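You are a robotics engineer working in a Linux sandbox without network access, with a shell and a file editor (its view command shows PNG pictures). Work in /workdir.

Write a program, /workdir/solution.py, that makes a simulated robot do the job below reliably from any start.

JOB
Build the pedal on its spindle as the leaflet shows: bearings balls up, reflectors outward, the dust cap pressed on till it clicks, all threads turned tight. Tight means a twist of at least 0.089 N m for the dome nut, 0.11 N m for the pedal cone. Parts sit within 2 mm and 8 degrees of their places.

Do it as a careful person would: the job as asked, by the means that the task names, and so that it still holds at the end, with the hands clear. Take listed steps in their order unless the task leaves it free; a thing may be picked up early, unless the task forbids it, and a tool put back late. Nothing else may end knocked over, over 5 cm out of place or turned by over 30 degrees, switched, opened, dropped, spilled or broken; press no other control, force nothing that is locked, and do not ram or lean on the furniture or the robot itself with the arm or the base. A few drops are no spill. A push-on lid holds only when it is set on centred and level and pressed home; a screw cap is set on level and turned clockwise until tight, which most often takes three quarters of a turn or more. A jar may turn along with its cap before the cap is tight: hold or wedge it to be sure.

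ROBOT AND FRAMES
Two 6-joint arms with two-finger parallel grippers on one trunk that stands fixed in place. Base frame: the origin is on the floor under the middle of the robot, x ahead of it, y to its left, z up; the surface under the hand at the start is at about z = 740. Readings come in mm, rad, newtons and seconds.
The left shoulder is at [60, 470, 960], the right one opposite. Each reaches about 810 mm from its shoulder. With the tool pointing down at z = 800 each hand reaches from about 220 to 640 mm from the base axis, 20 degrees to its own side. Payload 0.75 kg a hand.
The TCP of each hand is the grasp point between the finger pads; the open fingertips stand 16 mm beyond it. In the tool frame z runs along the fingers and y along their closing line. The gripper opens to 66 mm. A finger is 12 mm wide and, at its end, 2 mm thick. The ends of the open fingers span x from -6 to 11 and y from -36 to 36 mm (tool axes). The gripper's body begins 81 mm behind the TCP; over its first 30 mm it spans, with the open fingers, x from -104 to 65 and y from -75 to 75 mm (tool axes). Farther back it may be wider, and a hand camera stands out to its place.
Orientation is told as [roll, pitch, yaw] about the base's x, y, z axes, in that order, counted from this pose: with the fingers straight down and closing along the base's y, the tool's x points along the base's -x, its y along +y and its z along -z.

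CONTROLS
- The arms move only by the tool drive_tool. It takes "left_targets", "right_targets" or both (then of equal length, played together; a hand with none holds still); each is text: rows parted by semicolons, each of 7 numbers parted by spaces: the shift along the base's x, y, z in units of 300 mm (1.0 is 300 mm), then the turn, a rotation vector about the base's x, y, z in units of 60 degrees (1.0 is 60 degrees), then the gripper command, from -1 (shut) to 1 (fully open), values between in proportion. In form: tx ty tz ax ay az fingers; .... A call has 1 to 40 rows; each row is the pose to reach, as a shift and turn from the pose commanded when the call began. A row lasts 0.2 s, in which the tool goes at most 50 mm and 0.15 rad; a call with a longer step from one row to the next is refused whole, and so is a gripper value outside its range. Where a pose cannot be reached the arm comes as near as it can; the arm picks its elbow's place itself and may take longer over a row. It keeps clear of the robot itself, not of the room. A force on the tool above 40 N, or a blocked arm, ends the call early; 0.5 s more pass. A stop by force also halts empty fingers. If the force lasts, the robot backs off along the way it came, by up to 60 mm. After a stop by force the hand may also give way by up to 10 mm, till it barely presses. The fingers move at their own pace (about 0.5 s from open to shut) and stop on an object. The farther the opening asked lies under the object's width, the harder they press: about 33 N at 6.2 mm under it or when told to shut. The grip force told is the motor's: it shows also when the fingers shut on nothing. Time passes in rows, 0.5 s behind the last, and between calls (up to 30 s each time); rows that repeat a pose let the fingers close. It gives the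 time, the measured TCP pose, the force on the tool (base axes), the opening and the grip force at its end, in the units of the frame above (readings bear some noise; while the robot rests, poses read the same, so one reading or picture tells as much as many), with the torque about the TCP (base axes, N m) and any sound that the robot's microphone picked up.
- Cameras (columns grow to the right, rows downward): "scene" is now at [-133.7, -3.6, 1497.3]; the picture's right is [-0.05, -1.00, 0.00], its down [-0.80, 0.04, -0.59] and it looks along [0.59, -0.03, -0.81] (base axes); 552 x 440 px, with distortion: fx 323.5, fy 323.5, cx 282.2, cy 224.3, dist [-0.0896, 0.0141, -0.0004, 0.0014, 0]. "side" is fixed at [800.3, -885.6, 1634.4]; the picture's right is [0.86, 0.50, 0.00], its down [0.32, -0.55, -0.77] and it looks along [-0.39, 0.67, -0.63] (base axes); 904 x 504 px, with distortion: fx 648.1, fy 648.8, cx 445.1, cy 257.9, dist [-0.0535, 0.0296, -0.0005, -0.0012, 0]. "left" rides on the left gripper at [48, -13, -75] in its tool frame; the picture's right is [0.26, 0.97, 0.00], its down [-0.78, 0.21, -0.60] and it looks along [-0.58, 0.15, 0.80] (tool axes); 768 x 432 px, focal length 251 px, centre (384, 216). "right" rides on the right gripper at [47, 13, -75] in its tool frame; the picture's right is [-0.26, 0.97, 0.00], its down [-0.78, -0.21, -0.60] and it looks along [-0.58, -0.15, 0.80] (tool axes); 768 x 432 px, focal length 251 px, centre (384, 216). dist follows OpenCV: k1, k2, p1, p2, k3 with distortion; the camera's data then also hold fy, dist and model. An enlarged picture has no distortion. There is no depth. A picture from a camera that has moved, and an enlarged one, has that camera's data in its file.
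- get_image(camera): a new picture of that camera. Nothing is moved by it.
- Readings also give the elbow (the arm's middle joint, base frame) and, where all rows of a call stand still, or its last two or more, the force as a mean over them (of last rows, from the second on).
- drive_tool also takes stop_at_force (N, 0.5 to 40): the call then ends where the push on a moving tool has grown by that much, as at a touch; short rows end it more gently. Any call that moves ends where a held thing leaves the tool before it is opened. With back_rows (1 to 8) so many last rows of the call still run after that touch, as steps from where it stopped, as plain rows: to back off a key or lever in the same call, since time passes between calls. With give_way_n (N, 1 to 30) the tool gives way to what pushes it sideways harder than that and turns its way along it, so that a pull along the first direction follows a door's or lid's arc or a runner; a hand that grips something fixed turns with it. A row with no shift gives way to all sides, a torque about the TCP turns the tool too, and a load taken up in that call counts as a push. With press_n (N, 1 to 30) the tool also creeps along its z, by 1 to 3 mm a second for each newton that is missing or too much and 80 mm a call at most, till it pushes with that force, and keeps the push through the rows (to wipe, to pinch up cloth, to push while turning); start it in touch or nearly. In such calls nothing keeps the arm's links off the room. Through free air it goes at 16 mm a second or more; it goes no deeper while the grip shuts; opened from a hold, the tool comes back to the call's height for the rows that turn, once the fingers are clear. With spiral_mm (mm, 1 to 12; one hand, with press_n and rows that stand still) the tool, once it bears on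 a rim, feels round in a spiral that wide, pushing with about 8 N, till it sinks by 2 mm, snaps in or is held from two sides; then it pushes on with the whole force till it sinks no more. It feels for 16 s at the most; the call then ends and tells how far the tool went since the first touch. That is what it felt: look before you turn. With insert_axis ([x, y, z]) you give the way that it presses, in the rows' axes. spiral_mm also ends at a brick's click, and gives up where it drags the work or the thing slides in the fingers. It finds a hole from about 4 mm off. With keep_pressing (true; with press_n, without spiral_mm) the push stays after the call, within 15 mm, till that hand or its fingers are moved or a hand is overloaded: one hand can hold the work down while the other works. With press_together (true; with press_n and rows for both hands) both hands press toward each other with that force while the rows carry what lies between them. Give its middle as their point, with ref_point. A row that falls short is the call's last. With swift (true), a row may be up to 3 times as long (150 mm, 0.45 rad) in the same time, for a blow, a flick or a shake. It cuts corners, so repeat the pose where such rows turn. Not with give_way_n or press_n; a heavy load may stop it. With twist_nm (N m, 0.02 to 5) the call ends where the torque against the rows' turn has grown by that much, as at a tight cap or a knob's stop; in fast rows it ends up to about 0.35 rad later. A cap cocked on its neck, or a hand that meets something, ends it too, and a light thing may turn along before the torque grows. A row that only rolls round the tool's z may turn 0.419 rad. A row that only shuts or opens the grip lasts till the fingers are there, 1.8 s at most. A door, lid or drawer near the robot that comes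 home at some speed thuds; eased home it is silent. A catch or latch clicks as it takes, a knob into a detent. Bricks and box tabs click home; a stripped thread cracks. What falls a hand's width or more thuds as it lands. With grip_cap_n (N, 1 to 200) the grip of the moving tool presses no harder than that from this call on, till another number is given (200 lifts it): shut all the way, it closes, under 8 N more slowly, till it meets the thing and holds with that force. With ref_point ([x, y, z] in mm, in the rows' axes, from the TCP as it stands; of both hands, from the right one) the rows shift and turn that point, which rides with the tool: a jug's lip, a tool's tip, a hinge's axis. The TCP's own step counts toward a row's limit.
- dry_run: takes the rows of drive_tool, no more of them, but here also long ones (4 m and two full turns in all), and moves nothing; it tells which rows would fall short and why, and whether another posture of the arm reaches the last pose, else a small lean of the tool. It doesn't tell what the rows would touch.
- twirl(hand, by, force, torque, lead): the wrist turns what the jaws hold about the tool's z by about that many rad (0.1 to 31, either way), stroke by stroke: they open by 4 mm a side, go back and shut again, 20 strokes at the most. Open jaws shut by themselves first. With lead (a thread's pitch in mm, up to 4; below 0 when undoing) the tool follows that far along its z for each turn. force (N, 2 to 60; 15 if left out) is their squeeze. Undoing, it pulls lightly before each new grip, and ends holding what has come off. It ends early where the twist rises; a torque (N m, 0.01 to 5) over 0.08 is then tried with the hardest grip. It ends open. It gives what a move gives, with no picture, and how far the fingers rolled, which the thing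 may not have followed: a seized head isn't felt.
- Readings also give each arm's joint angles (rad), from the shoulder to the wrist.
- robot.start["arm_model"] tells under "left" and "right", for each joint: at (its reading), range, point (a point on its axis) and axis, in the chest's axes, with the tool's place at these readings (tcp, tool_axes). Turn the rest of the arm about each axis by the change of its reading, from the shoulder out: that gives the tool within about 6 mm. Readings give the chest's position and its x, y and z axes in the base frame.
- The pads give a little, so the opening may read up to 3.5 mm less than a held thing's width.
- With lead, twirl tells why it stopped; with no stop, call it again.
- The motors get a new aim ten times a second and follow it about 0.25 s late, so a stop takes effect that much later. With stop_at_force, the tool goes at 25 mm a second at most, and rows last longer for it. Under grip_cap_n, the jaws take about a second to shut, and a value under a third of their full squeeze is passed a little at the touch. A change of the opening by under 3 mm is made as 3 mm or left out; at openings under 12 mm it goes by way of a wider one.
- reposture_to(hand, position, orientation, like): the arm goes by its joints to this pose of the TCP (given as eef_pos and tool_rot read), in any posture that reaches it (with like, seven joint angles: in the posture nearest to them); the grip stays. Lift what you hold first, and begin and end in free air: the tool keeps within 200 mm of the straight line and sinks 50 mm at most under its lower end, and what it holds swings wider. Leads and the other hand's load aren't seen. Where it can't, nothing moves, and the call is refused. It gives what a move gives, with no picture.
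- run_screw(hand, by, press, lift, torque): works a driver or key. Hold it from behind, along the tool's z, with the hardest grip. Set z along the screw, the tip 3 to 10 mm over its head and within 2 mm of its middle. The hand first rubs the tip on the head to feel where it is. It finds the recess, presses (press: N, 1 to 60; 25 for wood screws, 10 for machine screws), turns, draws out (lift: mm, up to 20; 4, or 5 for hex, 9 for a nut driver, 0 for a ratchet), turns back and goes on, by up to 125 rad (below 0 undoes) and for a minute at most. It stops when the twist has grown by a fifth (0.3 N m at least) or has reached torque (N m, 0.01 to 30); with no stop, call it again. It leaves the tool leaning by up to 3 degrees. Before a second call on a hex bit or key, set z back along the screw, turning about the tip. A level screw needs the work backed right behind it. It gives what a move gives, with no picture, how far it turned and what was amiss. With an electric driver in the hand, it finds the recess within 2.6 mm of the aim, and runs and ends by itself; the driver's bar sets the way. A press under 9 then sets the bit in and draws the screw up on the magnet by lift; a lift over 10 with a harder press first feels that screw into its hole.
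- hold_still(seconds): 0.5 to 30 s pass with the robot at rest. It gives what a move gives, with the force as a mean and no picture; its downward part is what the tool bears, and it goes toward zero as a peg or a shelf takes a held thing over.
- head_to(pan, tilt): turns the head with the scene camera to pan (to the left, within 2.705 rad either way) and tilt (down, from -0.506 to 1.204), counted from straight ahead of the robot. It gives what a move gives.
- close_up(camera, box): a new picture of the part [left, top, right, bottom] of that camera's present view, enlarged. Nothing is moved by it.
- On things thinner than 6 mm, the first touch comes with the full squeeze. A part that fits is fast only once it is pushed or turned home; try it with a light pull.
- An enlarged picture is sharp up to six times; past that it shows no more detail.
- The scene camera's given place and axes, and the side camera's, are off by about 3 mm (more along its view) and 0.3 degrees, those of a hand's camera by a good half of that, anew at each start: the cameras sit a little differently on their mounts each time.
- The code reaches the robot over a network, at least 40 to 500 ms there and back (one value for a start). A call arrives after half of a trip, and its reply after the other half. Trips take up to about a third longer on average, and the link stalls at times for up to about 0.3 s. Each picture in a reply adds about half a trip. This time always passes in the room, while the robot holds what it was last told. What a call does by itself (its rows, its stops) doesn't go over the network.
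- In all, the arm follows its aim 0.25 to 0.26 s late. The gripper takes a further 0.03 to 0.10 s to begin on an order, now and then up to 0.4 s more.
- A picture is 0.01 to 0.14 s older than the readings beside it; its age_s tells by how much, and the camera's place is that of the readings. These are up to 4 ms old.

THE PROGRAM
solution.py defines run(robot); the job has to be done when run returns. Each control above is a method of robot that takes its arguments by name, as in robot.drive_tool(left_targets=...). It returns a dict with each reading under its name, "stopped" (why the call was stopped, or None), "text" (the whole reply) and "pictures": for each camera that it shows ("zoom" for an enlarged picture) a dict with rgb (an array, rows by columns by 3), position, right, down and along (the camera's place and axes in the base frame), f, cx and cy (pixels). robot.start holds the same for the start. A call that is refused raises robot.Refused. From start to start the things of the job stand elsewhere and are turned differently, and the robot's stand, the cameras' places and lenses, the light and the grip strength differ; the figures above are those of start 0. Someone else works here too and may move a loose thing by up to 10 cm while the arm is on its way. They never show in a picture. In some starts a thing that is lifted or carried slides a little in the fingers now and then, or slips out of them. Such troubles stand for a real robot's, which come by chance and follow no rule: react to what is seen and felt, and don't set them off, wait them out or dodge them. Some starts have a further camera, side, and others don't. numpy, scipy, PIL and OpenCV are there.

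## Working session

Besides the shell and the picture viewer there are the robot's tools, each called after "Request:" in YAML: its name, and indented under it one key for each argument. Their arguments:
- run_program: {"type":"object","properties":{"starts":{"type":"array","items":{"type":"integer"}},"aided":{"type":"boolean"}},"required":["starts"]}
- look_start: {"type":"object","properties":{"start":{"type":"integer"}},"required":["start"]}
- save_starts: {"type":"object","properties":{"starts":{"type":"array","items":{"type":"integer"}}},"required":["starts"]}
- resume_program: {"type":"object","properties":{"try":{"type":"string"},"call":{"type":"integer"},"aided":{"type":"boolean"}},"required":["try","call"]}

Start 0 reads:
time_s: 0.0
left_eef_pos: [351.6, 41.6, 1009.7]
left_tool_rot: [0.014, 0.009, 0.0]
left_wrist_force: [-0.3, 0.9, -0.1]
left_wrist_torque: [-0.03, 0.01, 0.0]
left_finger_gap: 66.0
left_gripper_force: 0.0
left_joint angles: [0.974, 0.628, 0.0, 0.803, 0.0, 1.726, 0.972]
left_elbow: [186.0, 283.9, 1168.1]
right_eef_pos: [367.6, -313.2, 1004.7]
right_tool_rot: [-0.004, 0.009, 0.002]
right_wrist_force: [-0.1, -0.3, -0.9]
right_wrist_torque: [0.01, -0.02, 0.0]
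right_finger_gap: 66.0
right_gripper_force: 0.1
right_joint angles: [0.471, -0.023, 0.0, 1.785, 0.002, 1.389, 0.468]
right_elbow: [107.1, -446.0, 1260.9]
chest position: [-0.1, 0.1, 959.9]
chest axes: [[1.0, 0.0, 0.0], [0.0, 1.0, 0.0], [0.0, 0.0, 1.0]]
head pan, tilt: [-0.049, 0.937]
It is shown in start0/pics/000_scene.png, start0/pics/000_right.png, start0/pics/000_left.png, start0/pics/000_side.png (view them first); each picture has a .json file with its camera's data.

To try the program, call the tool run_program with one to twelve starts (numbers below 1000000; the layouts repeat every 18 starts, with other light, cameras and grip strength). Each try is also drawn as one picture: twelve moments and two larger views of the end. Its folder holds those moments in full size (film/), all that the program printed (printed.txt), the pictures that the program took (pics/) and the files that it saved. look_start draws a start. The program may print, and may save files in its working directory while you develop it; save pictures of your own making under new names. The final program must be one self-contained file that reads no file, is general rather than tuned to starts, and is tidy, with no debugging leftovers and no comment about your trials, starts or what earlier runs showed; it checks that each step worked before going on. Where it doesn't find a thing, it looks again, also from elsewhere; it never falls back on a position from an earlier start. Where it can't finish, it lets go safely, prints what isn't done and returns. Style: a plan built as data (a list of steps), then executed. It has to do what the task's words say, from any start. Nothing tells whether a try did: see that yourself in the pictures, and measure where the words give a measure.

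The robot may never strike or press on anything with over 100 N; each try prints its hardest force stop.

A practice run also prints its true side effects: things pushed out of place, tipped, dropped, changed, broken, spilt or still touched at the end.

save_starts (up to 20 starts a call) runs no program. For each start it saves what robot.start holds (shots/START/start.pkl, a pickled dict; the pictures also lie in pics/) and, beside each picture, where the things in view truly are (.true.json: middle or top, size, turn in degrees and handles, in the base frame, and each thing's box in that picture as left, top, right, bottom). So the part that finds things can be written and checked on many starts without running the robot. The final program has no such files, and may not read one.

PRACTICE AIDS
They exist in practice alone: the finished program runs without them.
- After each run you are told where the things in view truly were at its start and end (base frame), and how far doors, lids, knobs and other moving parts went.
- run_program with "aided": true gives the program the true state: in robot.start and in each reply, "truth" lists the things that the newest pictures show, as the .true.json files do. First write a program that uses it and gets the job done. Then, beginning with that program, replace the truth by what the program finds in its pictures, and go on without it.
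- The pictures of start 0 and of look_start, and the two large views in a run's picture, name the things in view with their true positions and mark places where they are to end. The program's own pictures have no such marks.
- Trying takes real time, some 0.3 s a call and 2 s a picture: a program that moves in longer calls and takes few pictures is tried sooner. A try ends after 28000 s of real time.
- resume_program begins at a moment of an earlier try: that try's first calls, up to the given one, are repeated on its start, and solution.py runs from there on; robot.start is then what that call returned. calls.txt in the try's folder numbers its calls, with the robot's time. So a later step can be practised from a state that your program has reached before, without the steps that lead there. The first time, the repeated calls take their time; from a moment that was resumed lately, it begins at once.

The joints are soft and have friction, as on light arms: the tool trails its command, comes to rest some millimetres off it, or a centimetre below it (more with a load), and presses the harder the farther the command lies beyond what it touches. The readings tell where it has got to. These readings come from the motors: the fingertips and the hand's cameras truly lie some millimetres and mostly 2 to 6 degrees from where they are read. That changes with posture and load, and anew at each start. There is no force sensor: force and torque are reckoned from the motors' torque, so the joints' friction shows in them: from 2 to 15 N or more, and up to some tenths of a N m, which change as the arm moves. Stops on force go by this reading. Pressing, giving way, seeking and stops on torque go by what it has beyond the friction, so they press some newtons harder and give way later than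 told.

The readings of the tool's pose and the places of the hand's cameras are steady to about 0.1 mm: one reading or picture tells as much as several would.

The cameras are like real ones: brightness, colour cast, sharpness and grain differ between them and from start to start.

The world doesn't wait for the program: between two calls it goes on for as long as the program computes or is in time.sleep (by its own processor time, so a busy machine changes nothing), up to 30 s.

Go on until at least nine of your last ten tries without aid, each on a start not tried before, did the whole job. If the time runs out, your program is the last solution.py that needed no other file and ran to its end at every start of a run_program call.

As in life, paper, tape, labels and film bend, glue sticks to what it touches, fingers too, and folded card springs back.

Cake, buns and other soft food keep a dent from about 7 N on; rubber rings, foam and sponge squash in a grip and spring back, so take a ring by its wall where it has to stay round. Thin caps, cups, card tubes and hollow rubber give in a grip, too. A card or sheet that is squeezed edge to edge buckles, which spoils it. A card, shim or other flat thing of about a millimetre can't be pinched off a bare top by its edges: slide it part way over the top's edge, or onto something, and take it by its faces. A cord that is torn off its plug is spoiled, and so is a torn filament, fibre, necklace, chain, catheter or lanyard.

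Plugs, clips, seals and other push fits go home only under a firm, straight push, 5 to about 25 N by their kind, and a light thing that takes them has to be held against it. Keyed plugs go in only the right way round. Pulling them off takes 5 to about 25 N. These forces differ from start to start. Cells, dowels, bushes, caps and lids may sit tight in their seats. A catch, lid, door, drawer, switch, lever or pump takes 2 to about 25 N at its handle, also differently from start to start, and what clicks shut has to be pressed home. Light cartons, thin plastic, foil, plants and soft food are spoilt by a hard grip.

```bash
cd /workdir; ls -laR . | head -60; cat start0/pics/*.json; nproc; free -g; python3 -c "import cv2, numpy, scipy; print(cv2.__version__, numpy.__version__, scipy.__version__)"; python3 --version
```

```text
.:
total 16
drwxr-xr-x  4 agent agent 4096 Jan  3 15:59 .
drwxr-xr-x 22 root  root  4096 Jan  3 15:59 ..
drwxr-xr-x  2 agent agent 4096 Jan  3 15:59 pics
drwxr-xr-x  3 agent agent 4096 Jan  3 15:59 start0

./pics:
total 8
drwxr-xr-x 2 agent agent 4096 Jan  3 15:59 .
drwxr-xr-x 4 agent agent 4096 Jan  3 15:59 ..

./start0:
total 12
drwxr-xr-x 3 agent agent 4096 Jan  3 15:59 .
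drwxr-xr-x 4 agent agent 4096 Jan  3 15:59 ..
drwxr-xr-x 2 agent agent 4096 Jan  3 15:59 pics

./start0/pics:
total 1832
drwxr-xr-x 2 agent agent   4096 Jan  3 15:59 .
drwxr-xr-x 3 agent agent   4096 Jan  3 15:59 ..
-rw-r--r-- 1 agent agent    195 Jan  1  1970 000_left.json
-rw-r--r-- 1 agent agent 467903 Jan  1  1970 000_left.png
-rw-r--r-- 1 agent agent    198 Jan  1  1970 000_right.json
-rw-r--r-- 1 agent agent 401272 Jan  1  1970 000_right.png
-rw-r--r-- 1 agent agent    275 Jan  1  1970 000_scene.json
-rw-r--r-- 1 agent agent 336933 Jan  1  1970 000_scene.png
-rw-r--r-- 1 agent agent    275 Jan  1  1970 000_side.json
-rw-r--r-- 1 agent agent 635939 Jan  1  1970 000_side.png
{"position": [304.9, 27.6, 1085.3], "right": [-0.2553, 0.9667, 0.0155], "down": [0.7816, 0.1969, 0.5918], "along": [0.5691, 0.1632, -0.8059], "f": 250.8, "cx": 384.0, "cy": 216.0, "age_s": 0.015}{"position": [320.8, -300.9, 1079.6], "right": [0.2552, 0.9669, -0.0057], "down": [0.7812, -0.2026, 0.5905], "along": [0.5698, -0.1551, -0.807], "f": 250.8, "cx": 384.0, "cy": 216.0, "age_s": 0.014}{"position": [-133.7, -3.6, 1497.3], "right": [-0.049, -0.9988, 0.0], "down": [-0.8047, 0.0395, -0.5923], "along": [0.5916, -0.0291, -0.8057], "f": 323.5, "cx": 282.2, "cy": 224.3, "fy": 323.5, "dist": [-0.0896, 0.0141, -0.0004, 0.0014, 0], "model": "radial", "age_s": 0.029}{"position": [800.3, -885.6, 1634.4], "right": [0.8634, 0.5045, 0.0], "down": [0.3189, -0.5457, -0.7749], "along": [-0.391, 0.6691, -0.6321], "f": 648.1, "cx": 445.1, "cy": 257.9, "fy": 648.8, "dist": [-0.0535, 0.0296, -0.0005, -0.0012, 0], "model": "radial", "age_s": 0.025}2
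               total        used        free      shared  buff/cache   available
Mem:               3           0           3           0           0           3
Swap:              0           0           0
4.12.0 2.3.5 1.16.1
Python 3.13.15
```

View /workdir/start0/pics/000_scene.png

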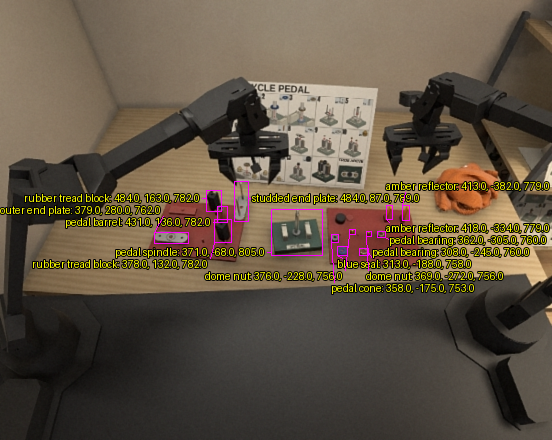

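View /workdir/start0/pics/000_right.png

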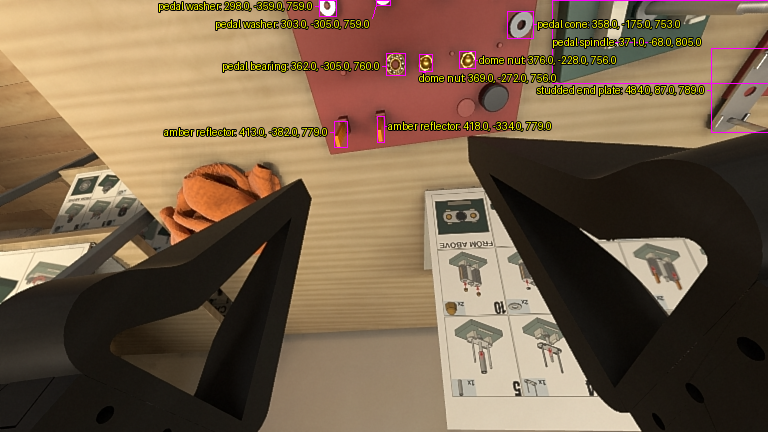

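View /workdir/start0/pics/000_left.png

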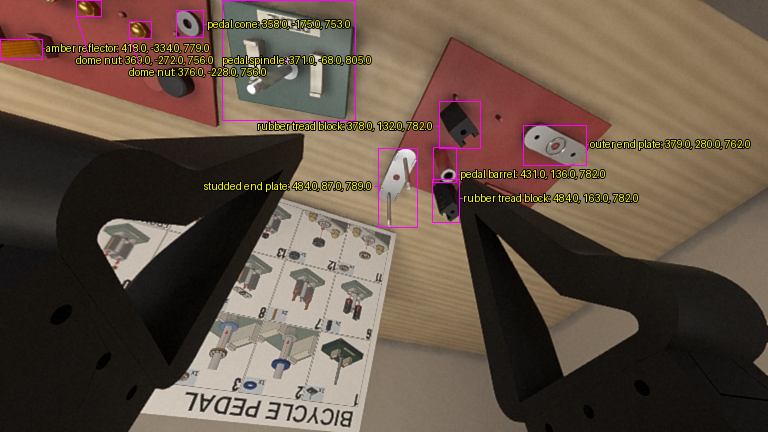

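View /workdir/start0/pics/000_side.png

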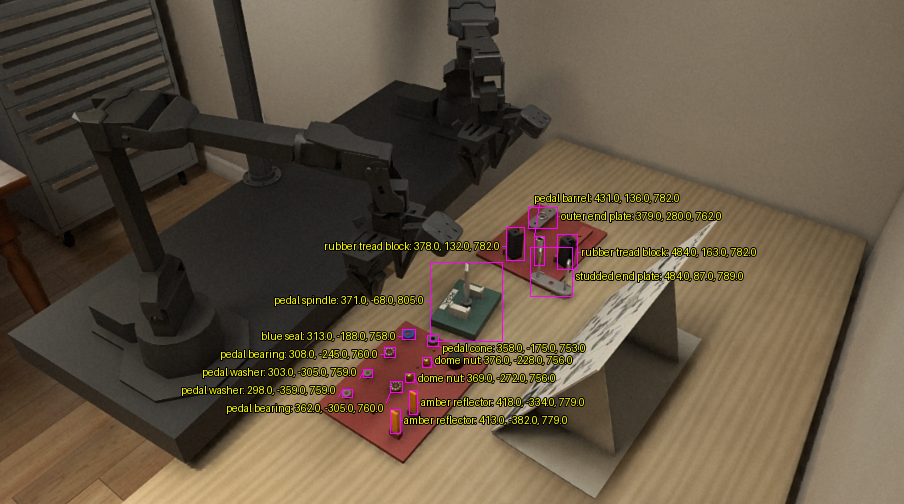

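Request:
save_starts:
  starts: [0,1,2,3,4,5,6,7,8,9,10,11,12,13,14,15,16,17]

```text
shots/0: start.pkl, pics/000_scene.true.json, pics/000_right.true.json, pics/000_left.true.json, pics/000_side.true.json
shots/1: start.pkl, pics/000_scene.true.json, pics/000_right.true.json, pics/000_left.true.json, pics/000_side.true.json
shots/2: start.pkl, pics/000_scene.true.json, pics/000_right.true.json, pics/000_left.true.json, pics/000_side.true.json
shots/3: start.pkl, pics/000_scene.true.json, pics/000_right.true.json, pics/000_left.true.json, pics/000_side.true.json
shots/4: start.pkl, pics/000_scene.true.json, pics/000_right.true.json, pics/000_left.true.json, pics/000_side.true.json
shots/5: start.pkl, pics/000_scene.true.json, pics/000_right.true.json, pics/000_left.true.json, pics/000_side.true.json
shots/6: start.pkl, pics/000_scene.true.json, pics/000_right.true.json, pics/000_left.true.json, pics/000_side.true.json
shots/7: start.pkl, pics/000_scene.true.json, pics/000_right.true.json, pics/000_left.true.json, pics/000_side.true.json
shots/8: start.pkl, pics/000_scene.true.json, pics/000_right.true.json, pics/000_left.true.json, pics/000_side.true.json
shots/9: start.pkl, pics/000_scene.true.json, pics/000_right.true.json, pics/000_left.true.json, pics/000_side.true.json
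shots/10: start.pkl, pics/000_scene.true.json, pics/000_right.true.json, pics/000_left.true.json, pics/000_side.true.json
shots/11: start.pkl, pics/000_scene.true.json, pics/000_right.true.json, pics/000_left.true.json, pics/000_side.true.json
shots/12: start.pkl, pics/000_scene.true.json, pics/000_right.true.json, pics/000_left.true.json, pics/000_side.true.json
shots/13: start.pkl, pics/000_scene.true.json, pics/000_right.true.json, pics/000_left.true.json, pics/000_side.true.json
shots/14: start.pkl, pics/000_scene.true.json, pics/000_right.true.json, pics/000_left.true.json, pics/000_side.true.json
shots/15: start.pkl, pics/000_scene.true.json, pics/000_right.true.json, pics/000_left.true.json, pics/000_side.true.json
shots/16: start.pkl, pics/000_scene.true.json, pics/000_right.true.json, pics/000_left.true.json, pics/000_side.true.json
shots/17: start.pkl, pics/000_scene.true.json, pics/000_right.true.json, pics/000_left.true.json, pics/000_side.true.json
```

```bash
cd /workdir; ls -R shots/0; for c in scene right left side; do echo == $c; python3 -c "
import json,sys
d=json.load(open('shots/0/pics/000_$c.true.json'))
print(type(d))
for t in (d if isinstance(d,list) else d.items()): print(t)
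"; done; python3 -c "
import pickle
d=pickle.load(open('shots/0/start.pkl','rb'))
for k,v in d.items():
    if k=='pictures':
        for c,p in v.items(): print(c,{a:(b.shape if a=='rgb' else b) for a,b in p.items()})
    else: print(k,repr(v))
"
```

```text
shots/0:
pics
start.pkl

shots/0/pics:
000_left.json
000_left.png
000_left.true.json
000_right.json
000_right.png
000_right.true.json
000_scene.json
000_scene.png
000_scene.true.json
000_side.json
000_side.png
000_side.true.json
== scene
<class 'dict'>
('time_s', 0.0)
('things', [{'name': 'pedal spindle', 'centre': [371.0, -68.0, 805.0], 'size': [130.0, 96.0, 129.0], 'yaw': -86.0, 'tilt': 0, 'foot_top_z': [740.0, 869.0], 'box': [271, 209, 322, 255]}, {'name': 'blue seal', 'centre': [313.0, -188.0, 758.0], 'size': [24.0, 23.0, 3.0], 'yaw': -95.0, 'tilt': 0, 'foot_top_z': [757.0, 760.0], 'box': [337, 246, 347, 255]}, {'name': 'pedal bearing', 'centre': [308.0, -245.0, 760.0], 'size': [21.0, 20.0, 5.0], 'yaw': -95.0, 'tilt': 0, 'foot_top_z': [757.0, 762.0], 'box': [359, 248, 368, 255]}, {'name': 'studded end plate', 'centre': [484.0, 87.0, 789.0], 'size': [95.0, 31.0, 81.0], 'yaw': -7.0, 'tilt': 0, 'foot_top_z': [749.0, 830.0], 'box': [234, 181, 248, 221]}, {'name': 'pedal barrel', 'centre': [431.0, 136.0, 782.0], 'size': [18.0, 17.0, 66.0], 'yaw': 151.0, 'tilt': 0, 'foot_top_z': [749.0, 815.0], 'box': [217, 206, 227, 222]}, {'name': 'rubber tread block', 'centre': [378.0, 132.0, 782.0], 'size': [25.0, 24.0, 66.0], 'yaw': 58.0, 'tilt': 0, 'foot_top_z': [749.0, 815.0], 'box': [214, 219, 231, 242]}, {'name': 'amber reflector', 'centre': [418.0, -334.0, 779.0], 'size': [4.0, 13.0, 60.0], 'yaw': -95.0, 'tilt': 0, 'foot_top_z': [749.0, 809.0], 'box': [386, 205, 392, 219]}, {'name': 'rubber tread block', 'centre': [484.0, 163.0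, 782.0], 'size': [25.0, 24.0, 66.0], 'yaw': -27.0, 'tilt': 0, 'foot_top_z': [749.0, 815.0], 'box': [206, 190, 221, 211]}, {'name': 'amber reflector', 'centre': [413.0, -382.0, 779.0], 'size': [4.0, 13.0, 60.0], 'yaw': -95.0, 'tilt': 0, 'foot_top_z': [749.0, 809.0], 'box': [402, 205, 409, 220]}, {'name': 'outer end plate', 'centre': [379.0, 280.0, 762.0], 'size': [95.0, 31.0, 7.0], 'yaw': -99.0, 'tilt': 0, 'foot_top_z': [759.0, 766.0], 'box': [154, 232, 188, 243]}, {'name': 'pedal washer', 'centre': [303.0, -305.0, 759.0], 'size': [16.0, 16.0, 2.0], 'yaw': -95.0, 'tilt': 0, 'foot_top_z': [758.0, 760.0]}, {'name': 'pedal washer', 'centre': [298.0, -359.0, 759.0], 'size': [16.0, 16.0, 2.0], 'yaw': -95.0, 'tilt': 0, 'foot_top_z': [758.0, 760.0]}, {'name': 'pedal bearing', 'centre': [362.0, -305.0, 760.0], 'size': [21.0, 20.0, 5.0], 'yaw': -95.0, 'tilt': 0, 'foot_top_z': [757.0, 762.0], 'box': [377, 231, 385, 237]}, {'name': 'dome nut', 'centre': [369.0, -272.0, 756.0], 'size': [13.0, 15.0, 14.0], 'yaw': -50.0, 'tilt': 0, 'foot_top_z': [749.0, 763.0], 'box': [366, 231, 371, 236]}, {'name': 'dome nut', 'centre': [376.0, -228.0, 756.0], 'size': [13.0, 15.0, 14.0], 'yaw': -180.0, 'tilt': 0, 'foot_top_z': [749.0, 763.0], 'box': [349, 229, 355, 234]}, {'name': 'pedal cone', 'centre': [358.0, -175.0, 753.0], 'size': [22.0, 21.0, 9.0], 'yaw': 104.0, 'tilt': 0, 'foot_top_z': [749.0, 758.0], 'box': [331, 234, 338, 242]}])
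== right
<class 'dict'>
('time_s', 0.0)
('things', [{'name': 'pedal spindle', 'centre': [371.0, -68.0, 805.0], 'size': [130.0, 96.0, 129.0], 'yaw': -86.0, 'tilt': 0, 'foot_top_z': [740.0, 869.0], 'box': [552, 0, 768, 83]}, {'name': 'blue seal', 'centre': [313.0, -188.0, 758.0], 'size': [24.0, 23.0, 3.0], 'yaw': -95.0, 'tilt': 0, 'foot_top_z': [757.0, 760.0]}, {'name': 'pedal bearing', 'centre': [308.0, -245.0, 760.0], 'size': [21.0, 20.0, 5.0], 'yaw': -95.0, 'tilt': 0, 'foot_top_z': [757.0, 762.0]}, {'name': 'studded end plate', 'centre': [484.0, 87.0, 789.0], 'size': [95.0, 31.0, 81.0], 'yaw': -7.0, 'tilt': 0, 'foot_top_z': [749.0, 830.0], 'box': [711, 48, 768, 132]}, {'name': 'pedal barrel', 'centre': [431.0, 136.0, 782.0], 'size': [18.0, 17.0, 66.0], 'yaw': 151.0, 'tilt': 0, 'foot_top_z': [749.0, 815.0]}, {'name': 'rubber tread block', 'centre': [378.0, 132.0, 782.0], 'size': [25.0, 24.0, 66.0], 'yaw': 58.0, 'tilt': 0, 'foot_top_z': [749.0, 815.0]}, {'name': 'amber reflector', 'centre': [418.0, -334.0, 779.0], 'size': [4.0, 13.0, 60.0], 'yaw': -95.0, 'tilt': 0, 'foot_top_z': [749.0, 809.0], 'box': [377, 116, 384, 142]}, {'name': 'rubber tread block', 'centre': [484.0, 163.0, 782.0], 'size': [25.0, 24.0, 66.0], 'yaw': -27.0, 'tilt': 0, 'foot_top_z': [749.0, 815.0]}, {'name': 'amber reflector', 'centre': [413.0, -382.0, 779.0], 'size': [4.0, 13.0, 60.0], 'yaw': -95.0, 'tilt': 0, 'foot_top_z': [749.0, 809.0], 'box': [334, 121, 347, 147]}, {'name': 'outer end plate', 'centre': [379.0, 280.0, 762.0], 'size': [95.0, 31.0, 7.0], 'yaw': -99.0, 'tilt': 0, 'foot_top_z': [759.0, 766.0]}, {'name': 'pedal washer', 'centre': [303.0, -305.0, 759.0], 'size': [16.0, 16.0, 2.0], 'yaw': -95.0, 'tilt': 0, 'foot_top_z': [758.0, 760.0], 'box': [376, 0, 390, 5]}, {'name': 'pedal washer', 'centre':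 [298.0, -359.0, 759.0], 'size': [16.0, 16.0, 2.0], 'yaw': -95.0, 'tilt': 0, 'foot_top_z': [758.0, 760.0], 'box': [319, 0, 336, 16]}, {'name': 'pedal bearing', 'centre': [362.0, -305.0, 760.0], 'size': [21.0, 20.0, 5.0], 'yaw': -95.0, 'tilt': 0, 'foot_top_z': [757.0, 762.0], 'box': [386, 53, 405, 75]}, {'name': 'dome nut', 'centre': [369.0, -272.0, 756.0], 'size': [13.0, 15.0, 14.0], 'yaw': -50.0, 'tilt': 0, 'foot_top_z': [749.0, 763.0], 'box': [419, 54, 432, 71]}, {'name': 'dome nut', 'centre': [376.0, -228.0, 756.0], 'size': [13.0, 15.0, 14.0], 'yaw': -180.0, 'tilt': 0, 'foot_top_z': [749.0, 763.0], 'box': [459, 51, 475, 68]}, {'name': 'pedal cone', 'centre': [358.0, -175.0, 753.0], 'size': [22.0, 21.0, 9.0], 'yaw': 104.0, 'tilt': 0, 'foot_top_z': [749.0, 758.0], 'box': [507, 11, 533, 38]}])
== left
<class 'dict'>
('time_s', 0.0)
('things', [{'name': 'pedal spindle', 'centre': [371.0, -68.0, 805.0], 'size': [130.0, 96.0, 129.0], 'yaw': -86.0, 'tilt': 0, 'foot_top_z': [740.0, 869.0], 'box': [222, 0, 355, 120]}, {'name': 'blue seal', 'centre': [313.0, -188.0, 758.0], 'size': [24.0, 23.0, 3.0], 'yaw': -95.0, 'tilt': 0, 'foot_top_z': [757.0, 760.0]}, {'name': 'pedal bearing', 'centre': [308.0, -245.0, 760.0], 'size': [21.0, 20.0, 5.0], 'yaw': -95.0, 'tilt': 0, 'foot_top_z': [757.0, 762.0]}, {'name': 'studded end plate', 'centre': [484.0, 87.0, 789.0], 'size': [95.0, 31.0, 81.0], 'yaw': -7.0, 'tilt': 0, 'foot_top_z': [749.0, 830.0], 'box': [378, 148, 417, 227]}, {'name': 'pedal barrel', 'centre': [431.0, 136.0, 782.0], 'size': [18.0, 17.0, 66.0], 'yaw': 151.0, 'tilt': 0, 'foot_top_z': [749.0, 815.0], 'box': [433, 147, 456, 182]}, {'name': 'rubber tread block', 'centre': [378.0, 132.0, 782.0], 'size': [25.0, 24.0, 66.0], 'yaw': 58.0, 'tilt': 0, 'foot_top_z': [749.0, 815.0],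 'box': [439, 101, 480, 148]}, {'name': 'amber reflector', 'centre': [418.0, -334.0, 779.0], 'size': [4.0, 13.0, 60.0], 'yaw': -95.0, 'tilt': 0, 'foot_top_z': [749.0, 809.0], 'box': [0, 39, 42, 59]}, {'name': 'rubber tread block', 'centre': [484.0, 163.0, 782.0], 'size': [25.0, 24.0, 66.0], 'yaw': -27.0, 'tilt': 0, 'foot_top_z': [749.0, 815.0], 'box': [432, 179, 459, 222]}, {'name': 'amber reflector', 'centre': [413.0, -382.0, 779.0], 'size': [4.0, 13.0, 60.0], 'yaw': -95.0, 'tilt': 0, 'foot_top_z': [749.0, 809.0]}, {'name': 'outer end plate', 'centre': [379.0, 280.0, 762.0], 'size': [95.0, 31.0, 7.0], 'yaw': -99.0, 'tilt': 0, 'foot_top_z': [759.0, 766.0], 'box': [523, 125, 586, 165]}, {'name': 'pedal washer', 'centre': [303.0, -305.0, 759.0], 'size': [16.0, 16.0, 2.0], 'yaw': -95.0, 'tilt': 0, 'foot_top_z': [758.0, 760.0]}, {'name': 'pedal washer', 'centre': [298.0, -359.0, 759.0], 'size': [16.0, 16.0, 2.0], 'yaw': -95.0, 'tilt': 0, 'foot_top_z': [758.0, 760.0]}, {'name': 'pedal bearing', 'centre': [362.0, -305.0, 760.0], 'size': [21.0, 20.0, 5.0], 'yaw': -95.0, 'tilt': 0, 'foot_top_z': [757.0, 762.0]}, {'name': 'dome nut', 'centre': [369.0, -272.0, 756.0], 'size': [13.0, 15.0, 14.0], 'yaw': -50.0, 'tilt': 0, 'foot_top_z': [749.0, 763.0], 'box': [76, 0, 101, 16]}, {'name': 'dome nut', 'centre': [376.0, -228.0, 756.0], 'size': [13.0, 15.0, 14.0], 'yaw': -180.0, 'tilt': 0, 'foot_top_z': [749.0, 763.0], 'box': [129, 21, 151, 38]}, {'name': 'pedal cone', 'centre': [358.0, -175.0, 753.0], 'size': [22.0, 21.0, 9.0], 'yaw': 104.0, 'tilt': 0, 'foot_top_z': [749.0, 758.0], 'box': [176, 10, 203, 37]}])
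== side
<class 'dict'>
('time_s', 0.0)
('things', [{'name': 'pedal spindle', 'centre': [371.0, -68.0, 805.0], 'size': [130.0, 96.0, 129.0], 'yaw': -86.0, 'tilt': 0, 'foot_top_z': [740.0, 869.0], 'box': [430, 262, 502, 341]}, {'name': 'blue seal', 'centre': [313.0, -188.0, 758.0], 'size': [24.0, 23.0, 3.0], 'yaw': -95.0, 'tilt': 0, 'foot_top_z': [757.0, 760.0], 'box': [402, 329, 415, 339]}, {'name': 'pedal bearing', 'centre': [308.0, -245.0, 760.0], 'size': [21.0, 20.0, 5.0], 'yaw': -95.0, 'tilt': 0, 'foot_top_z': [757.0, 762.0], 'box': [384, 347, 395, 357]}, {'name': 'studded end plate', 'centre': [484.0, 87.0, 789.0], 'size': [95.0, 31.0, 81.0], 'yaw': -7.0, 'tilt': 0, 'foot_top_z': [749.0, 830.0], 'box': [530, 247, 572, 296]}, {'name': 'pedal barrel', 'centre': [431.0, 136.0, 782.0], 'size': [18.0, 17.0, 66.0], 'yaw': 151.0, 'tilt': 0, 'foot_top_z': [749.0, 815.0], 'box': [534, 236, 544, 265]}, {'name': 'rubber tread block', 'centre': [378.0, 132.0, 782.0], 'size': [25.0, 24.0, 66.0], 'yaw': 58.0, 'tilt': 0, 'foot_top_z': [749.0, 815.0], 'box': [506, 227, 524, 260]}, {'name': 'amber reflector', 'centre': [418.0, -334.0, 779.0], 'size': [4.0, 13.0, 60.0], 'yaw': -95.0, 'tilt': 0, 'foot_top_z': [749.0, 809.0], 'box': [409, 390, 417, 414]}, {'name': 'rubber tread block', 'centre': [484.0, 163.0, 782.0], 'size': [25.0, 24.0, 66.0], 'yaw': -27.0, 'tilt': 0, 'foot_top_z': [749.0, 815.0], 'box': [557, 234, 577, 269]}, {'name': 'amber reflector', 'centre': [413.0, -382.0, 779.0], 'size': [4.0, 13.0, 60.0], 'yaw': -95.0, 'tilt': 0, 'foot_top_z': [749.0, 809.0], 'box': [390, 409, 400, 433]}, {'name': 'outer end plate', 'centre': [379.0, 280.0, 762.0], 'size': [95.0, 31.0, 7.0], 'yaw': -99.0, 'tilt': 0, 'foot_top_z': [759.0, 766.0], 'box': [528, 207, 557, 228]}, {'name': 'pedal washer',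 'centre': [303.0, -305.0, 759.0], 'size': [16.0, 16.0, 2.0], 'yaw': -95.0, 'tilt': 0, 'foot_top_z': [758.0, 760.0], 'box': [363, 369, 372, 377]}, {'name': 'pedal washer', 'centre': [298.0, -359.0, 759.0], 'size': [16.0, 16.0, 2.0], 'yaw': -95.0, 'tilt': 0, 'foot_top_z': [758.0, 760.0], 'box': [342, 389, 352, 397]}, {'name': 'pedal bearing', 'centre': [362.0, -305.0, 760.0], 'size': [21.0, 20.0, 5.0], 'yaw': -95.0, 'tilt': 0, 'foot_top_z': [757.0, 762.0], 'box': [390, 381, 402, 392]}, {'name': 'dome nut', 'centre': [369.0, -272.0, 756.0], 'size': [13.0, 15.0, 14.0], 'yaw': -50.0, 'tilt': 0, 'foot_top_z': [749.0, 763.0], 'box': [405, 373, 414, 382]}, {'name': 'dome nut', 'centre': [376.0, -228.0, 756.0], 'size': [13.0, 15.0, 14.0], 'yaw': -180.0, 'tilt': 0, 'foot_top_z': [749.0, 763.0], 'box': [422, 357, 431, 367]}, {'name': 'pedal cone', 'centre': [358.0, -175.0, 753.0], 'size': [22.0, 21.0, 9.0], 'yaw': 104.0, 'tilt': 0, 'foot_top_z': [749.0, 758.0], 'box': [427, 335, 438, 346]}])
stopped None
text 'time_s: 0.0\nleft_eef_pos: [351.6, 41.6, 1009.7]\nleft_tool_rot: [0.014, 0.009, 0.0]\nleft_wrist_force: [-0.3, 0.9, -0.1]\nleft_wrist_torque: [-0.03, 0.01, 0.0]\nleft_finger_gap: 66.0\nleft_gripper_force: 0.0\nleft_joint angles: [0.974, 0.628, 0.0, 0.803, 0.0, 1.726, 0.972]\nleft_elbow: [186.0, 283.9, 1168.1]\nright_eef_pos: [367.6, -313.2, 1004.7]\nright_tool_rot: [-0.004, 0.009, 0.002]\nright_wrist_force: [-0.1, -0.3, -0.9]\nright_wrist_torque: [0.01, -0.02, 0.0]\nright_finger_gap: 66.0\nright_gripper_force: 0.1\nright_joint angles: [0.471, -0.023, 0.0, 1.785, 0.002, 1.389, 0.468]\nright_elbow: [107.1, -446.0, 1260.9]\nchest position: [-0.1, 0.1, 959.9]\nchest axes: [[1.0, 0.0, 0.0], [0.0, 1.0, 0.0], [0.0, 0.0, 1.0]]\nhead pan, tilt: [-0.049, 0.937]'
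time_s 0.0
left_eef_pos [351.6, 41.6, 1009.7]
left_tool_rot [0.014, 0.009, 0.0]
left_wrist_force [-0.3, 0.9, -0.1]
left_wrist_torque [-0.03, 0.01, 0.0]
left_finger_gap 66.0
left_gripper_force 0.0
left_joint angles [0.974, 0.628, 0.0, 0.803, 0.0, 1.726, 0.972]
left_elbow [186.0, 283.9, 1168.1]
right_eef_pos [367.6, -313.2, 1004.7]
right_tool_rot [-0.004, 0.009, 0.002]
right_wrist_force [-0.1, -0.3, -0.9]
right_wrist_torque [0.01, -0.02, 0.0]
right_finger_gap 66.0
right_gripper_force 0.1
right_joint angles [0.471, -0.023, 0.0, 1.785, 0.002, 1.389, 0.468]
right_elbow [107.1, -446.0, 1260.9]
chest position [-0.1, 0.1, 959.9]
chest axes [[1.0, 0.0, 0.0], [0.0, 1.0, 0.0], [0.0, 0.0, 1.0]]
head pan, tilt [-0.049, 0.937]
scene {'position': array([-133.7,   -3.6, 1497.3]), 'right': array([-0.049 , -0.9988,  0.    ]), 'down': array([-0.8047,  0.0395, -0.5923]), 'along': array([ 0.5916, -0.0291, -0.8057]), 'f': 323.5, 'cx': 282.2, 'cy': 224.3, 'fy': 323.5, 'dist': array([-0.0896,  0.0141, -0.0004,  0.0014,  0.    ]), 'model': 'radial', 'age_s': 0.029, 'rgb': (440, 552, 3)}
right {'position': array([ 320.8, -300.9, 1079.6]), 'right': array([ 0.2552,  0.9669, -0.0057]), 'down': array([ 0.7812, -0.2026,  0.5905]), 'along': array([ 0.5698, -0.1551, -0.807 ]), 'f': 250.8, 'cx': 384.0, 'cy': 216.0, 'age_s': 0.014, 'rgb': (432, 768, 3)}
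left {'position': array([ 304.9,   27.6, 1085.3]), 'right': array([-0.2553,  0.9667,  0.0155]), 'down': array([0.7816, 0.1969, 0.5918]), 'along': array([ 0.5691,  0.1632, -0.8059]), 'f': 250.8, 'cx': 384.0, 'cy': 216.0, 'age_s': 0.015, 'rgb': (432, 768, 3)}
side {'position': array([ 800.3, -885.6, 1634.4]), 'right': array([0.8634, 0.5045, 0.    ]), 'down': array([ 0.3189, -0.5457, -0.7749]), 'along': array([-0.391 ,  0.6691, -0.6321]), 'f': 648.1, 'cx': 445.1, 'cy': 257.9, 'fy': 648.8, 'dist': array([-0.0535,  0.0296, -0.0005, -0.0012,  0.    ]), 'model': 'radial', 'age_s': 0.025, 'rgb': (504, 904, 3)}
arm_model {'left': {'at': [0.97302, 0.62797, 0.00017, 0.80355, 0.0007, 1.72683, 0.97215], 'range': [[-3.05433, 3.05433], [-1.81514, 1.22173], [0.0, 0.0], [0.03491, 3.10669], [-3.05433, 3.05433], [-1.8326, 2.19911], [-3.05433, 3.05433]], 'point': [[60.0, 470.0, -48.1], [60.0, 470.0, 0.0], [60.0, 470.0, 0.0], [186.3, 284.5, 207.8], [297.8, 120.7, 235.5], [353.5, 38.9, 249.4], [352.5, 40.3, 144.7]], 'axis': [[0.0, 0.0, -1.0], [0.8266, 0.5628, 0.0], [0.0, 0.0, 0.0], [0.8266, 0.5628, 0.0], [-0.5573, 0.8186, -0.1388], [0.8267, 0.5627, -0.0007], [0.01, -0.0135, 0.9999]], 'slides': [False, False, False, False, False, False, False], 'tcp': [351.6, 41.6, 49.7], 'tool_axes': [[-1.0, 0.0001, 0.0092], [0.0003, 0.9999, 0.0135], [-0.0092, 0.0135, -0.9999]]}, 'right': {'at': [0.47089, -0.02304, 0.00017, 1.7853, 0.00105, 1.38928, 0.46845], 'range': [[-3.05433, 3.05433], [-1.81514, 1.22173], [0.0, 0.0], [0.03491, 3.10669], [-3.05433, 3.05433], [-1.8326, 2.19911], [-3.05433, 3.05433]], 'point': [[60.0, -470.0, -48.0], [60.0, -470.0, 0.0], [60.0, -470.0, 0.0], [106.9, -446.1, 301.3], [281.9, -357.1, 263.2], [369.4, -312.5, 244.2], [368.4, -312.9, 139.5]], 'axis': [[0.0, 0.0, 1.0], [-0.4536, 0.8912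, 0.0], [0.0, 0.0, 0.0], [-0.4536, 0.8912, 0.0], [0.8749, 0.4454, -0.1903], [-0.4535, 0.8913, 0.001], [-0.0093, -0.0036, -1.0]], 'slides': [False, False, False, False, False, False, False], 'tcp': [367.6, -313.2, 44.5], 'tool_axes': [[-1.0, -0.0013, 0.0085], [-0.0014, 1.0, -0.0036], [-0.0085, -0.0036, -1.0]]}}
```

```bash
cd /workdir; cat > tools_mont.py <<'E'
import sys, cv2, numpy as np
def mont(files, out, cols=3, scale=1.0):
    ims=[cv2.imread(f) for f in files]
    h=max(i.shape[0] for i in ims); w=max(i.shape[1] for i in ims)
    rows=(len(ims)+cols-1)//cols
    M=np.zeros((rows*h,cols*w,3),np.uint8)
    for k,i in enumerate(ims):
        i=i.copy(); cv2.putText(i,'/'.join(files[k].split('/')[-3:]).replace('pics/',''),(5,18),0,0.55,(0,255,0),1)
        M[(k//cols)*h:(k//cols)*h+i.shape[0],(k%cols)*w:(k%cols)*w+i.shape[1]]=i
    if scale!=1: M=cv2.resize(M,None,fx=scale,fy=scale,interpolation=cv2.INTER_AREA)
    cv2.imwrite(out,M)
if __name__=='__main__':
    mont(sys.argv[4:],sys.argv[1],int(sys.argv[2]),float(sys.argv[3]))
E
mkdir -p v; python3 tools_mont.py v/a.png 3 1 shots/{0..8}/pics/000_scene.png;  python3 tools_mont.py v/b.png 3 1 shots/{9..17}/pics/000_scene.png
python3 - <<'E'
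import json,pickle
for s in range(18):
    d=json.load(open(f'/workdir/shots/{s}/pics/000_scene.true.json'))
    st=pickle.load(open(f'/workdir/shots/{s}/start.pkl','rb'))
    print(s, st['left_eef_pos'], st['right_eef_pos'], st['head pan, tilt'], st['pictures']['scene']['position'], st['chest position'],[ (c,p['rgb'].shape[:2],p['f']) for c,p in st['pictures'].items()])
    print('   ', '; '.join(f"{t['name'].split()[-1]} {int(t['centre'][0])},{int(t['centre'][1])},{int(t['foot_top_z'][0])} y{int(t['yaw'])}" for t in d['things']))
E
```

```text
0 [351.6, 41.6, 1009.7] [367.6, -313.2, 1004.7] [-0.049, 0.937] [-133.7   -3.6 1497.3] [-0.1, 0.1, 959.9] [('scene', (440, 552), 323.5), ('right', (432, 768), 250.8), ('left', (432, 768), 250.8), ('side', (504, 904), 648.1)]
    spindle 371,-68,740 y-86; seal 313,-188,757 y-95; bearing 308,-245,757 y-95; plate 484,87,749 y-7; barrel 431,136,749 y151; block 378,132,749 y58; reflector 418,-334,749 y-95; block 484,163,749 y-27; reflector 413,-382,749 y-95; plate 379,280,759 y-99; washer 303,-305,758 y-95; washer 298,-359,758 y-95; bearing 362,-305,757 y-95; nut 369,-272,749 y-50; nut 376,-228,749 y-180; cone 358,-175,749 y104
1 [342.1, 95.0, 1031.2] [366.1, -203.2, 1031.4] [-0.176, 0.757] [-125.7  -14.4 1511.3] [0.2, -0.1, 959.9] [('scene', (440, 552), 274.7), ('right', (432, 768), 250.8), ('left', (432, 768), 250.8), ('side', (504, 904), 602.8)]
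    spindle 522,-14,740 y-58; seal 370,-141,757 y-102; bearing 358,-197,757 y-102; plate 642,215,740 y-9; barrel 528,149,749 y-177; block 509,237,749 y75; reflector 457,-298,749 y-102; block 473,177,749 y-170; reflector 447,-345,749 y-102; plate 479,298,759 y-104; washer 346,-255,758 y-102; washer 335,-309,758 y-102; bearing 405,-262,757 y-102; nut 456,-229,749 y90; nut 400,-203,749 y-46; cone 310,-201,740 y-75
2 [338.3, 105.9, 1001.7] [373.5, -269.4, 1033.4] [-0.073, 0.878] [-130.5   -5.6 1501.8] [0.2, 0.1, 960.0] [('scene', (440, 552), 284.3), ('right', (432, 768), 250.8), ('left', (432, 768), 250.8), ('side', (504, 904), 503.8)]
    spindle 525,-39,740 y69; seal 378,-158,757 y-101; bearing 367,-214,757 y-101; plate 614,316,738 y103; barrel 532,225,749 y-135; block 571,128,749 y143; reflector 467,-315,749 y-101; block 527,164,749 y-44; reflector 458,-362,749 y-101; plate 503,286,759 y-106; washer 356,-273,758 y-101; washer 346,-327,758 y-101; bearing 415,-279,757 y-101; nut 461,-233,749 y105; nut 493,-278,749 y17; cone 301,-326,737 y81
3 [348.4, 62.9, 1013.1] [366.8, -271.4, 1046.7] [-0.188, 0.75] [-125.6  -15.5 1512. ] [0.1, 0.2, 960.1] [('scene', (440, 552), 290.0), ('right', (432, 768), 250.8), ('left', (432, 768), 250.8), ('side', (504, 904), 622.8)]
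    spindle 457,-59,740 y179; seal 443,-171,757 y-83; bearing 450,-228,757 y-83; plate 610,89,740 y79; barrel 408,196,749 y-152; block 476,241,749 y-8; reflector 576,-293,749 y-83; block 465,166,749 y-40; reflector 582,-340,749 y-83; plate 384,292,759 y-81; washer 458,-287,758 y-83; washer 464,-342,758 y-83; bearing 515,-275,757 y-83; nut 510,-185,749 y15; nut 545,-262,749 y-175; cone 512,-393,740 y-77
4 [279.4, 80.2, 1080.5] [406.2, -246.6, 1006.7] [-0.176, 0.794] [-127.3  -14.2 1508.2] [0.1, 0.2, 960.0] [('scene', (440, 552), 320.1), ('right', (432, 768), 250.8), ('left', (432, 768), 250.8), ('side', (504, 904), 575.8)]
    spindle 434,-35,740 y154; seal 324,-164,757 y-88; bearing 326,-221,757 y-88; plate 518,292,739 y149; barrel 387,261,749 y116; block 377,174,749 y-156; reflector 446,-296,749 y-88; block 334,132,749 y-90; reflector 448,-344,749 y-88; plate 335,289,759 y-90; washer 328,-281,758 y-88; washer 330,-336,758 y-88; bearing 387,-274,757 y-88; nut 460,-244,749 y164; nut 358,-178,749 y33; cone 296,-386,737 y-67
5 [371.1, 192.0, 986.2] [360.5, -676.8, 1067.3] [-0.03, 1.023] [-138.8   -2.  1491.2] [-0.2, 0.2, 960.0] [('scene', (440, 552), 249.1), ('right', (432, 768), 250.8), ('left', (432, 768), 250.8), ('side', (504, 904), 620.0)]
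    spindle 477,121,740 y-22; seal 467,-68,757 y-77; bearing 480,-123,757 y-77; plate 584,470,739 y47; barrel 491,278,749 y11; block 499,322,749 y-117; reflector 612,-175,749 y-77; block 464,371,749 y103; reflector 623,-221,749 y-77; plate 411,428,759 y-81; washer 494,-182,758 y-77; washer 506,-235,758 y-77; bearing 550,-163,757 y-77; nut 579,-138,749 y-100; nut 522,-92,749 y27; cone 608,-269,736 y7
6 [350.7, 45.3, 960.2] [377.4, -233.9, 998.4] [-0.01, 1.031] [-1.3930e+02 -7.0000e-01  1.4906e+03] [0.1, 0.0, 959.9] [('scene', (440, 552), 251.0), ('right', (432, 768), 250.8), ('left', (432, 768), 250.8), ('side', (504, 904), 632.8)]
    spindle 469,-23,740 y22; seal 376,-185,757 y-89; bearing 376,-242,757 y-89; plate 485,101,749 y-153; barrel 466,161,749 y123; block 375,148,749 y156; reflector 494,-321,749 y-89; block 406,104,749 y-94; reflector 495,-369,749 y-89; plate 388,269,759 y-89; washer 377,-302,758 y-89; washer 377,-357,758 y-89; bearing 436,-297,757 y-89; nut 460,-211,749 y-135; nut 499,-191,749 y-31; cone 338,-392,739 y84
7 [272.7, 100.3, 1064.3] [353.9, -222.0, 1036.2] [0.119, 0.766] [-125.3    9.9 1510.6] [0.2, 0.1, 960.0] [('scene', (440, 552), 298.9), ('right', (432, 768), 250.8), ('left', (432, 768), 250.8), ('side', (504, 904), 544.7)]
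    spindle 443,10,740 y-102; seal 403,-135,757 y-87; bearing 406,-192,757 y-87; plate 605,296,727 y-80; barrel 453,211,749 y36; block 450,271,749 y-88; reflector 526,-266,749 y-87; block 447,159,749 y27; reflector 529,-314,749 y-87; plate 400,314,759 y-90; washer 408,-252,758 y-87; washer 411,-307,758 y-87; bearing 467,-244,757 y-87; nut 521,-227,749 y-28; nut 470,-126,749 y-26; cone 546,-354,739 y-13
8 [280.3, 75.9, 1063.3] [260.7, -126.6, 1086.2] [0.08, 1.061] [-141.5    5.3 1488.6] [-0.0, -0.1, 960.0] [('scene', (440, 552), 302.4), ('right', (432, 768), 250.8), ('left', (432, 768), 250.8), ('side', (504, 904), 648.1)]
    spindle 393,23,740 y-101; seal 335,-134,757 y-92; bearing 333,-191,757 y-92; plate 523,278,740 y175; barrel 418,232,749 y46; block 438,171,749 y5; reflector 448,-274,749 y-92; block 393,159,749 y126; reflector 447,-322,749 y-92; plate 356,318,759 y-91; washer 332,-251,758 y-92; washer 330,-306,758 y-92; bearing 391,-248,757 y-92; nut 395,-196,749 y-52; nut 437,-137,749 y-90; cone 497,-366,740 y104
9 [288.3, 32.6, 1058.0] [420.4, -329.1, 1066.6] [-0.15, 0.693] [-122.8  -12.8 1516.7] [0.2, 0.0, 960.0] [('scene', (440, 552), 304.1), ('right', (432, 768), 250.8), ('left', (432, 768), 250.8), ('side', (504, 904), 512.7)]
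    spindle 426,-55,740 y-82; seal 415,-218,757 y-87; bearing 418,-275,757 y-87; plate 609,245,738 y147; barrel 531,97,749 y73; block 465,154,749 y87; reflector 540,-348,749 y-87; block 560,152,749 y74; reflector 542,-396,749 y-87; plate 469,243,759 y-93; washer 422,-335,758 y-87; washer 425,-389,758 y-87; bearing 480,-326,757 y-87; nut 459,-233,749 y115; nut 477,-264,749 y-87; cone 422,-440,738 y-68
10 [330.7, 126.8, 1033.9] [318.2, -155.6, 1069.4] [0.04, 0.808] [-126.8    3.2 1507.3] [0.1, 0.0, 959.9] [('scene', (440, 552), 258.7), ('right', (432, 768), 250.8), ('left', (432, 768), 250.8), ('side', (504, 904), 613.8)]
    spindle 436,25,740 y-171; seal 356,-117,757 y-90; bearing 356,-174,757 y-90; plate 526,374,739 y-23; barrel 452,294,749 y147; block 378,271,749 y97; reflector 473,-254,749 y-90; block 429,225,749 y36; reflector 473,-302,749 y-90; plate 368,360,759 y-83; washer 356,-234,758 y-90; washer 356,-289,758 y-90; bearing 415,-229,757 y-90; nut 462,-111,749 y-48; nut 415,-167,749 y-90; cone 426,-297,749 y16
11 [315.3, 162.7, 1043.6] [265.4, -116.6, 1087.9] [-0.024, 0.695] [-121.9   -2.  1516.6] [0.0, -0.1, 960.1] [('scene', (440, 552), 271.1), ('right', (432, 768), 250.8), ('left', (432, 768), 250.8), ('side', (504, 904), 534.5)]
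    spindle 419,78,740 y149; seal 334,-63,757 y-92; bearing 332,-120,757 y-92; plate 557,352,740 y87; barrel 483,235,749 y73; block 426,345,749 y-78; reflector 446,-205,749 y-92; block 415,233,749 y4; reflector 444,-253,749 y-92; plate 372,380,759 y-92; washer 330,-180,758 y-92; washer 328,-235,758 y-92; bearing 389,-178,757 y-92; nut 467,-111,749 y-75; nut 406,-129,749 y63; cone 338,-286,740 y-4
12 [314.3, 165.0, 1070.8] [262.9, -122.9, 1083.3] [-0.049, 0.906] [-131.9   -3.8 1499.6] [0.1, -0.2, 959.9] [('scene', (440, 552), 299.4), ('right', (432, 768), 250.8), ('left', (432, 768), 250.8), ('side', (504, 904), 473.6)]
    spindle 366,28,740 y-125; seal 351,-124,757 y-81; bearing 361,-181,757 y-81; plate 446,395,740 y9; barrel 348,189,749 y-112; block 305,232,749 y-113; reflector 489,-241,749 y-81; block 353,268,749 y-137; reflector 497,-288,749 y-81; plate 262,332,759 y-62; washer 370,-240,758 y-81; washer 379,-294,758 y-81; bearing 428,-226,757 y-81; nut 435,-117,749 y47; nut 408,-184,749 y96; cone 340,-334,740 y-59
13 [338.8, 100.8, 999.3] [360.5, -212.8, 1040.5] [0.129, 0.953] [-135.1    9.3 1496.1] [-0.1, 0.1, 960.1] [('scene', (440, 552), 272.7), ('right', (432, 768), 250.8), ('left', (432, 768), 250.8), ('side', (504, 904), 635.7)]
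    spindle 454,6,740 y-137; seal 372,-154,757 y-88; bearing 374,-211,757 y-88; plate 551,288,739 y-144; barrel 369,160,749 y86; block 432,166,749 y6; reflector 493,-288,749 y-88; block 491,162,749 y-2; reflector 494,-336,749 y-88; plate 377,300,759 y-88; washer 375,-271,758 y-88; washer 377,-326,758 y-88; bearing 434,-265,757 y-88; nut 498,-254,749 y27; nut 453,-218,749 y127; cone 509,-392,740 y-31
14 [362.4, 208.8, 1014.6] [319.7, -153.1, 1055.6] [0.14, 0.726] [-123.9   11.7 1514. ] [0.2, -0.0, 960.0] [('scene', (440, 552), 316.3), ('right', (432, 768), 250.8), ('left', (432, 768), 250.8), ('side', (504, 904), 532.2)]
    spindle 483,64,740 y59; seal 449,-99,757 y-76; bearing 463,-154,757 y-76; plate 511,379,740 y9; barrel 462,285,749 y-100; block 416,297,749 y-127; reflector 596,-203,749 y-76; block 378,235,749 y35; reflector 607,-250,749 y-76; plate 356,346,759 y-76; washer 477,-212,758 y-76; washer 491,-266,758 y-76; bearing 533,-193,757 y-76; nut 501,-116,749 y40; nut 527,-149,749 y25; cone 530,-317,740 y125
15 [454.5, 319.6, 988.9] [353.5, -3.4, 959.8] [0.127, 0.908] [-132.5    9.6 1499.6] [-0.1, 0.1, 959.9] [('scene', (440, 552), 297.2), ('right', (432, 768), 250.8), ('left', (432, 768), 250.8), ('side', (504, 904), 631.1)]
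    spindle 347,144,740 y162; seal 300,-7,757 y-83; bearing 307,-64,757 y-83; plate 455,235,727 y-133; barrel 314,356,749 y128; block 372,407,749 y-65; reflector 433,-129,749 y-83; block 319,403,749 y53; reflector 439,-176,749 y-83; plate 247,451,759 y-85; washer 314,-123,758 y-83; washer 321,-178,758 y-83; bearing 372,-111,757 y-83; nut 428,5,749 y124; nut 445,-80,749 y59; cone 359,19,749 y-177
16 [349.9, 53.9, 1011.5] [417.6, -403.4, 1065.1] [-0.038, 0.846] [-128.7   -3.  1504.2] [-0.0, 0.1, 960.0] [('scene', (440, 552), 299.3), ('right', (432, 768), 250.8), ('left', (432, 768), 250.8), ('side', (504, 904), 522.3)]
    spindle 390,-68,740 y-143; seal 256,-224,757 y-92; bearing 254,-281,757 y-92; plate 435,170,749 y159; barrel 350,194,749 y-119; block 322,148,749 y-51; reflector 368,-366,749 y-92; block 420,112,749 y42; reflector 366,-414,749 y-92; plate 308,254,759 y-95; washer 252,-341,758 y-92; washer 249,-396,758 y-92; bearing 311,-339,757 y-92; nut 324,-306,749 y162; nut 301,-232,749 y-118; cone 345,-444,749 y34
17 [274.8, 94.1, 1063.0] [305.2, -737.2, 997.6] [0.202, 0.852] [-130.2   15.8 1503.3] [-0.1, 0.1, 959.9] [('scene', (440, 552), 270.9), ('right', (432, 768), 250.8), ('left', (432, 768), 250.8), ('side', (504, 904), 648.1)]
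    spindle 411,19,740 y-103; seal 468,-122,757 y-78; bearing 479,-178,757 y-78; plate 592,142,740 y81; barrel 403,226,749 y11; block 451,260,749 y-109; reflector 610,-233,749 y-78; block 467,202,749 y164; reflector 620,-280,749 y-78; plate 393,330,759 y-79; washer 491,-237,758 y-78; washer 502,-291,758 y-78; bearing 548,-220,757 y-78; nut 600,-190,749 y49; nut 521,-129,749 y49; cone 512,-334,749 y-125
```

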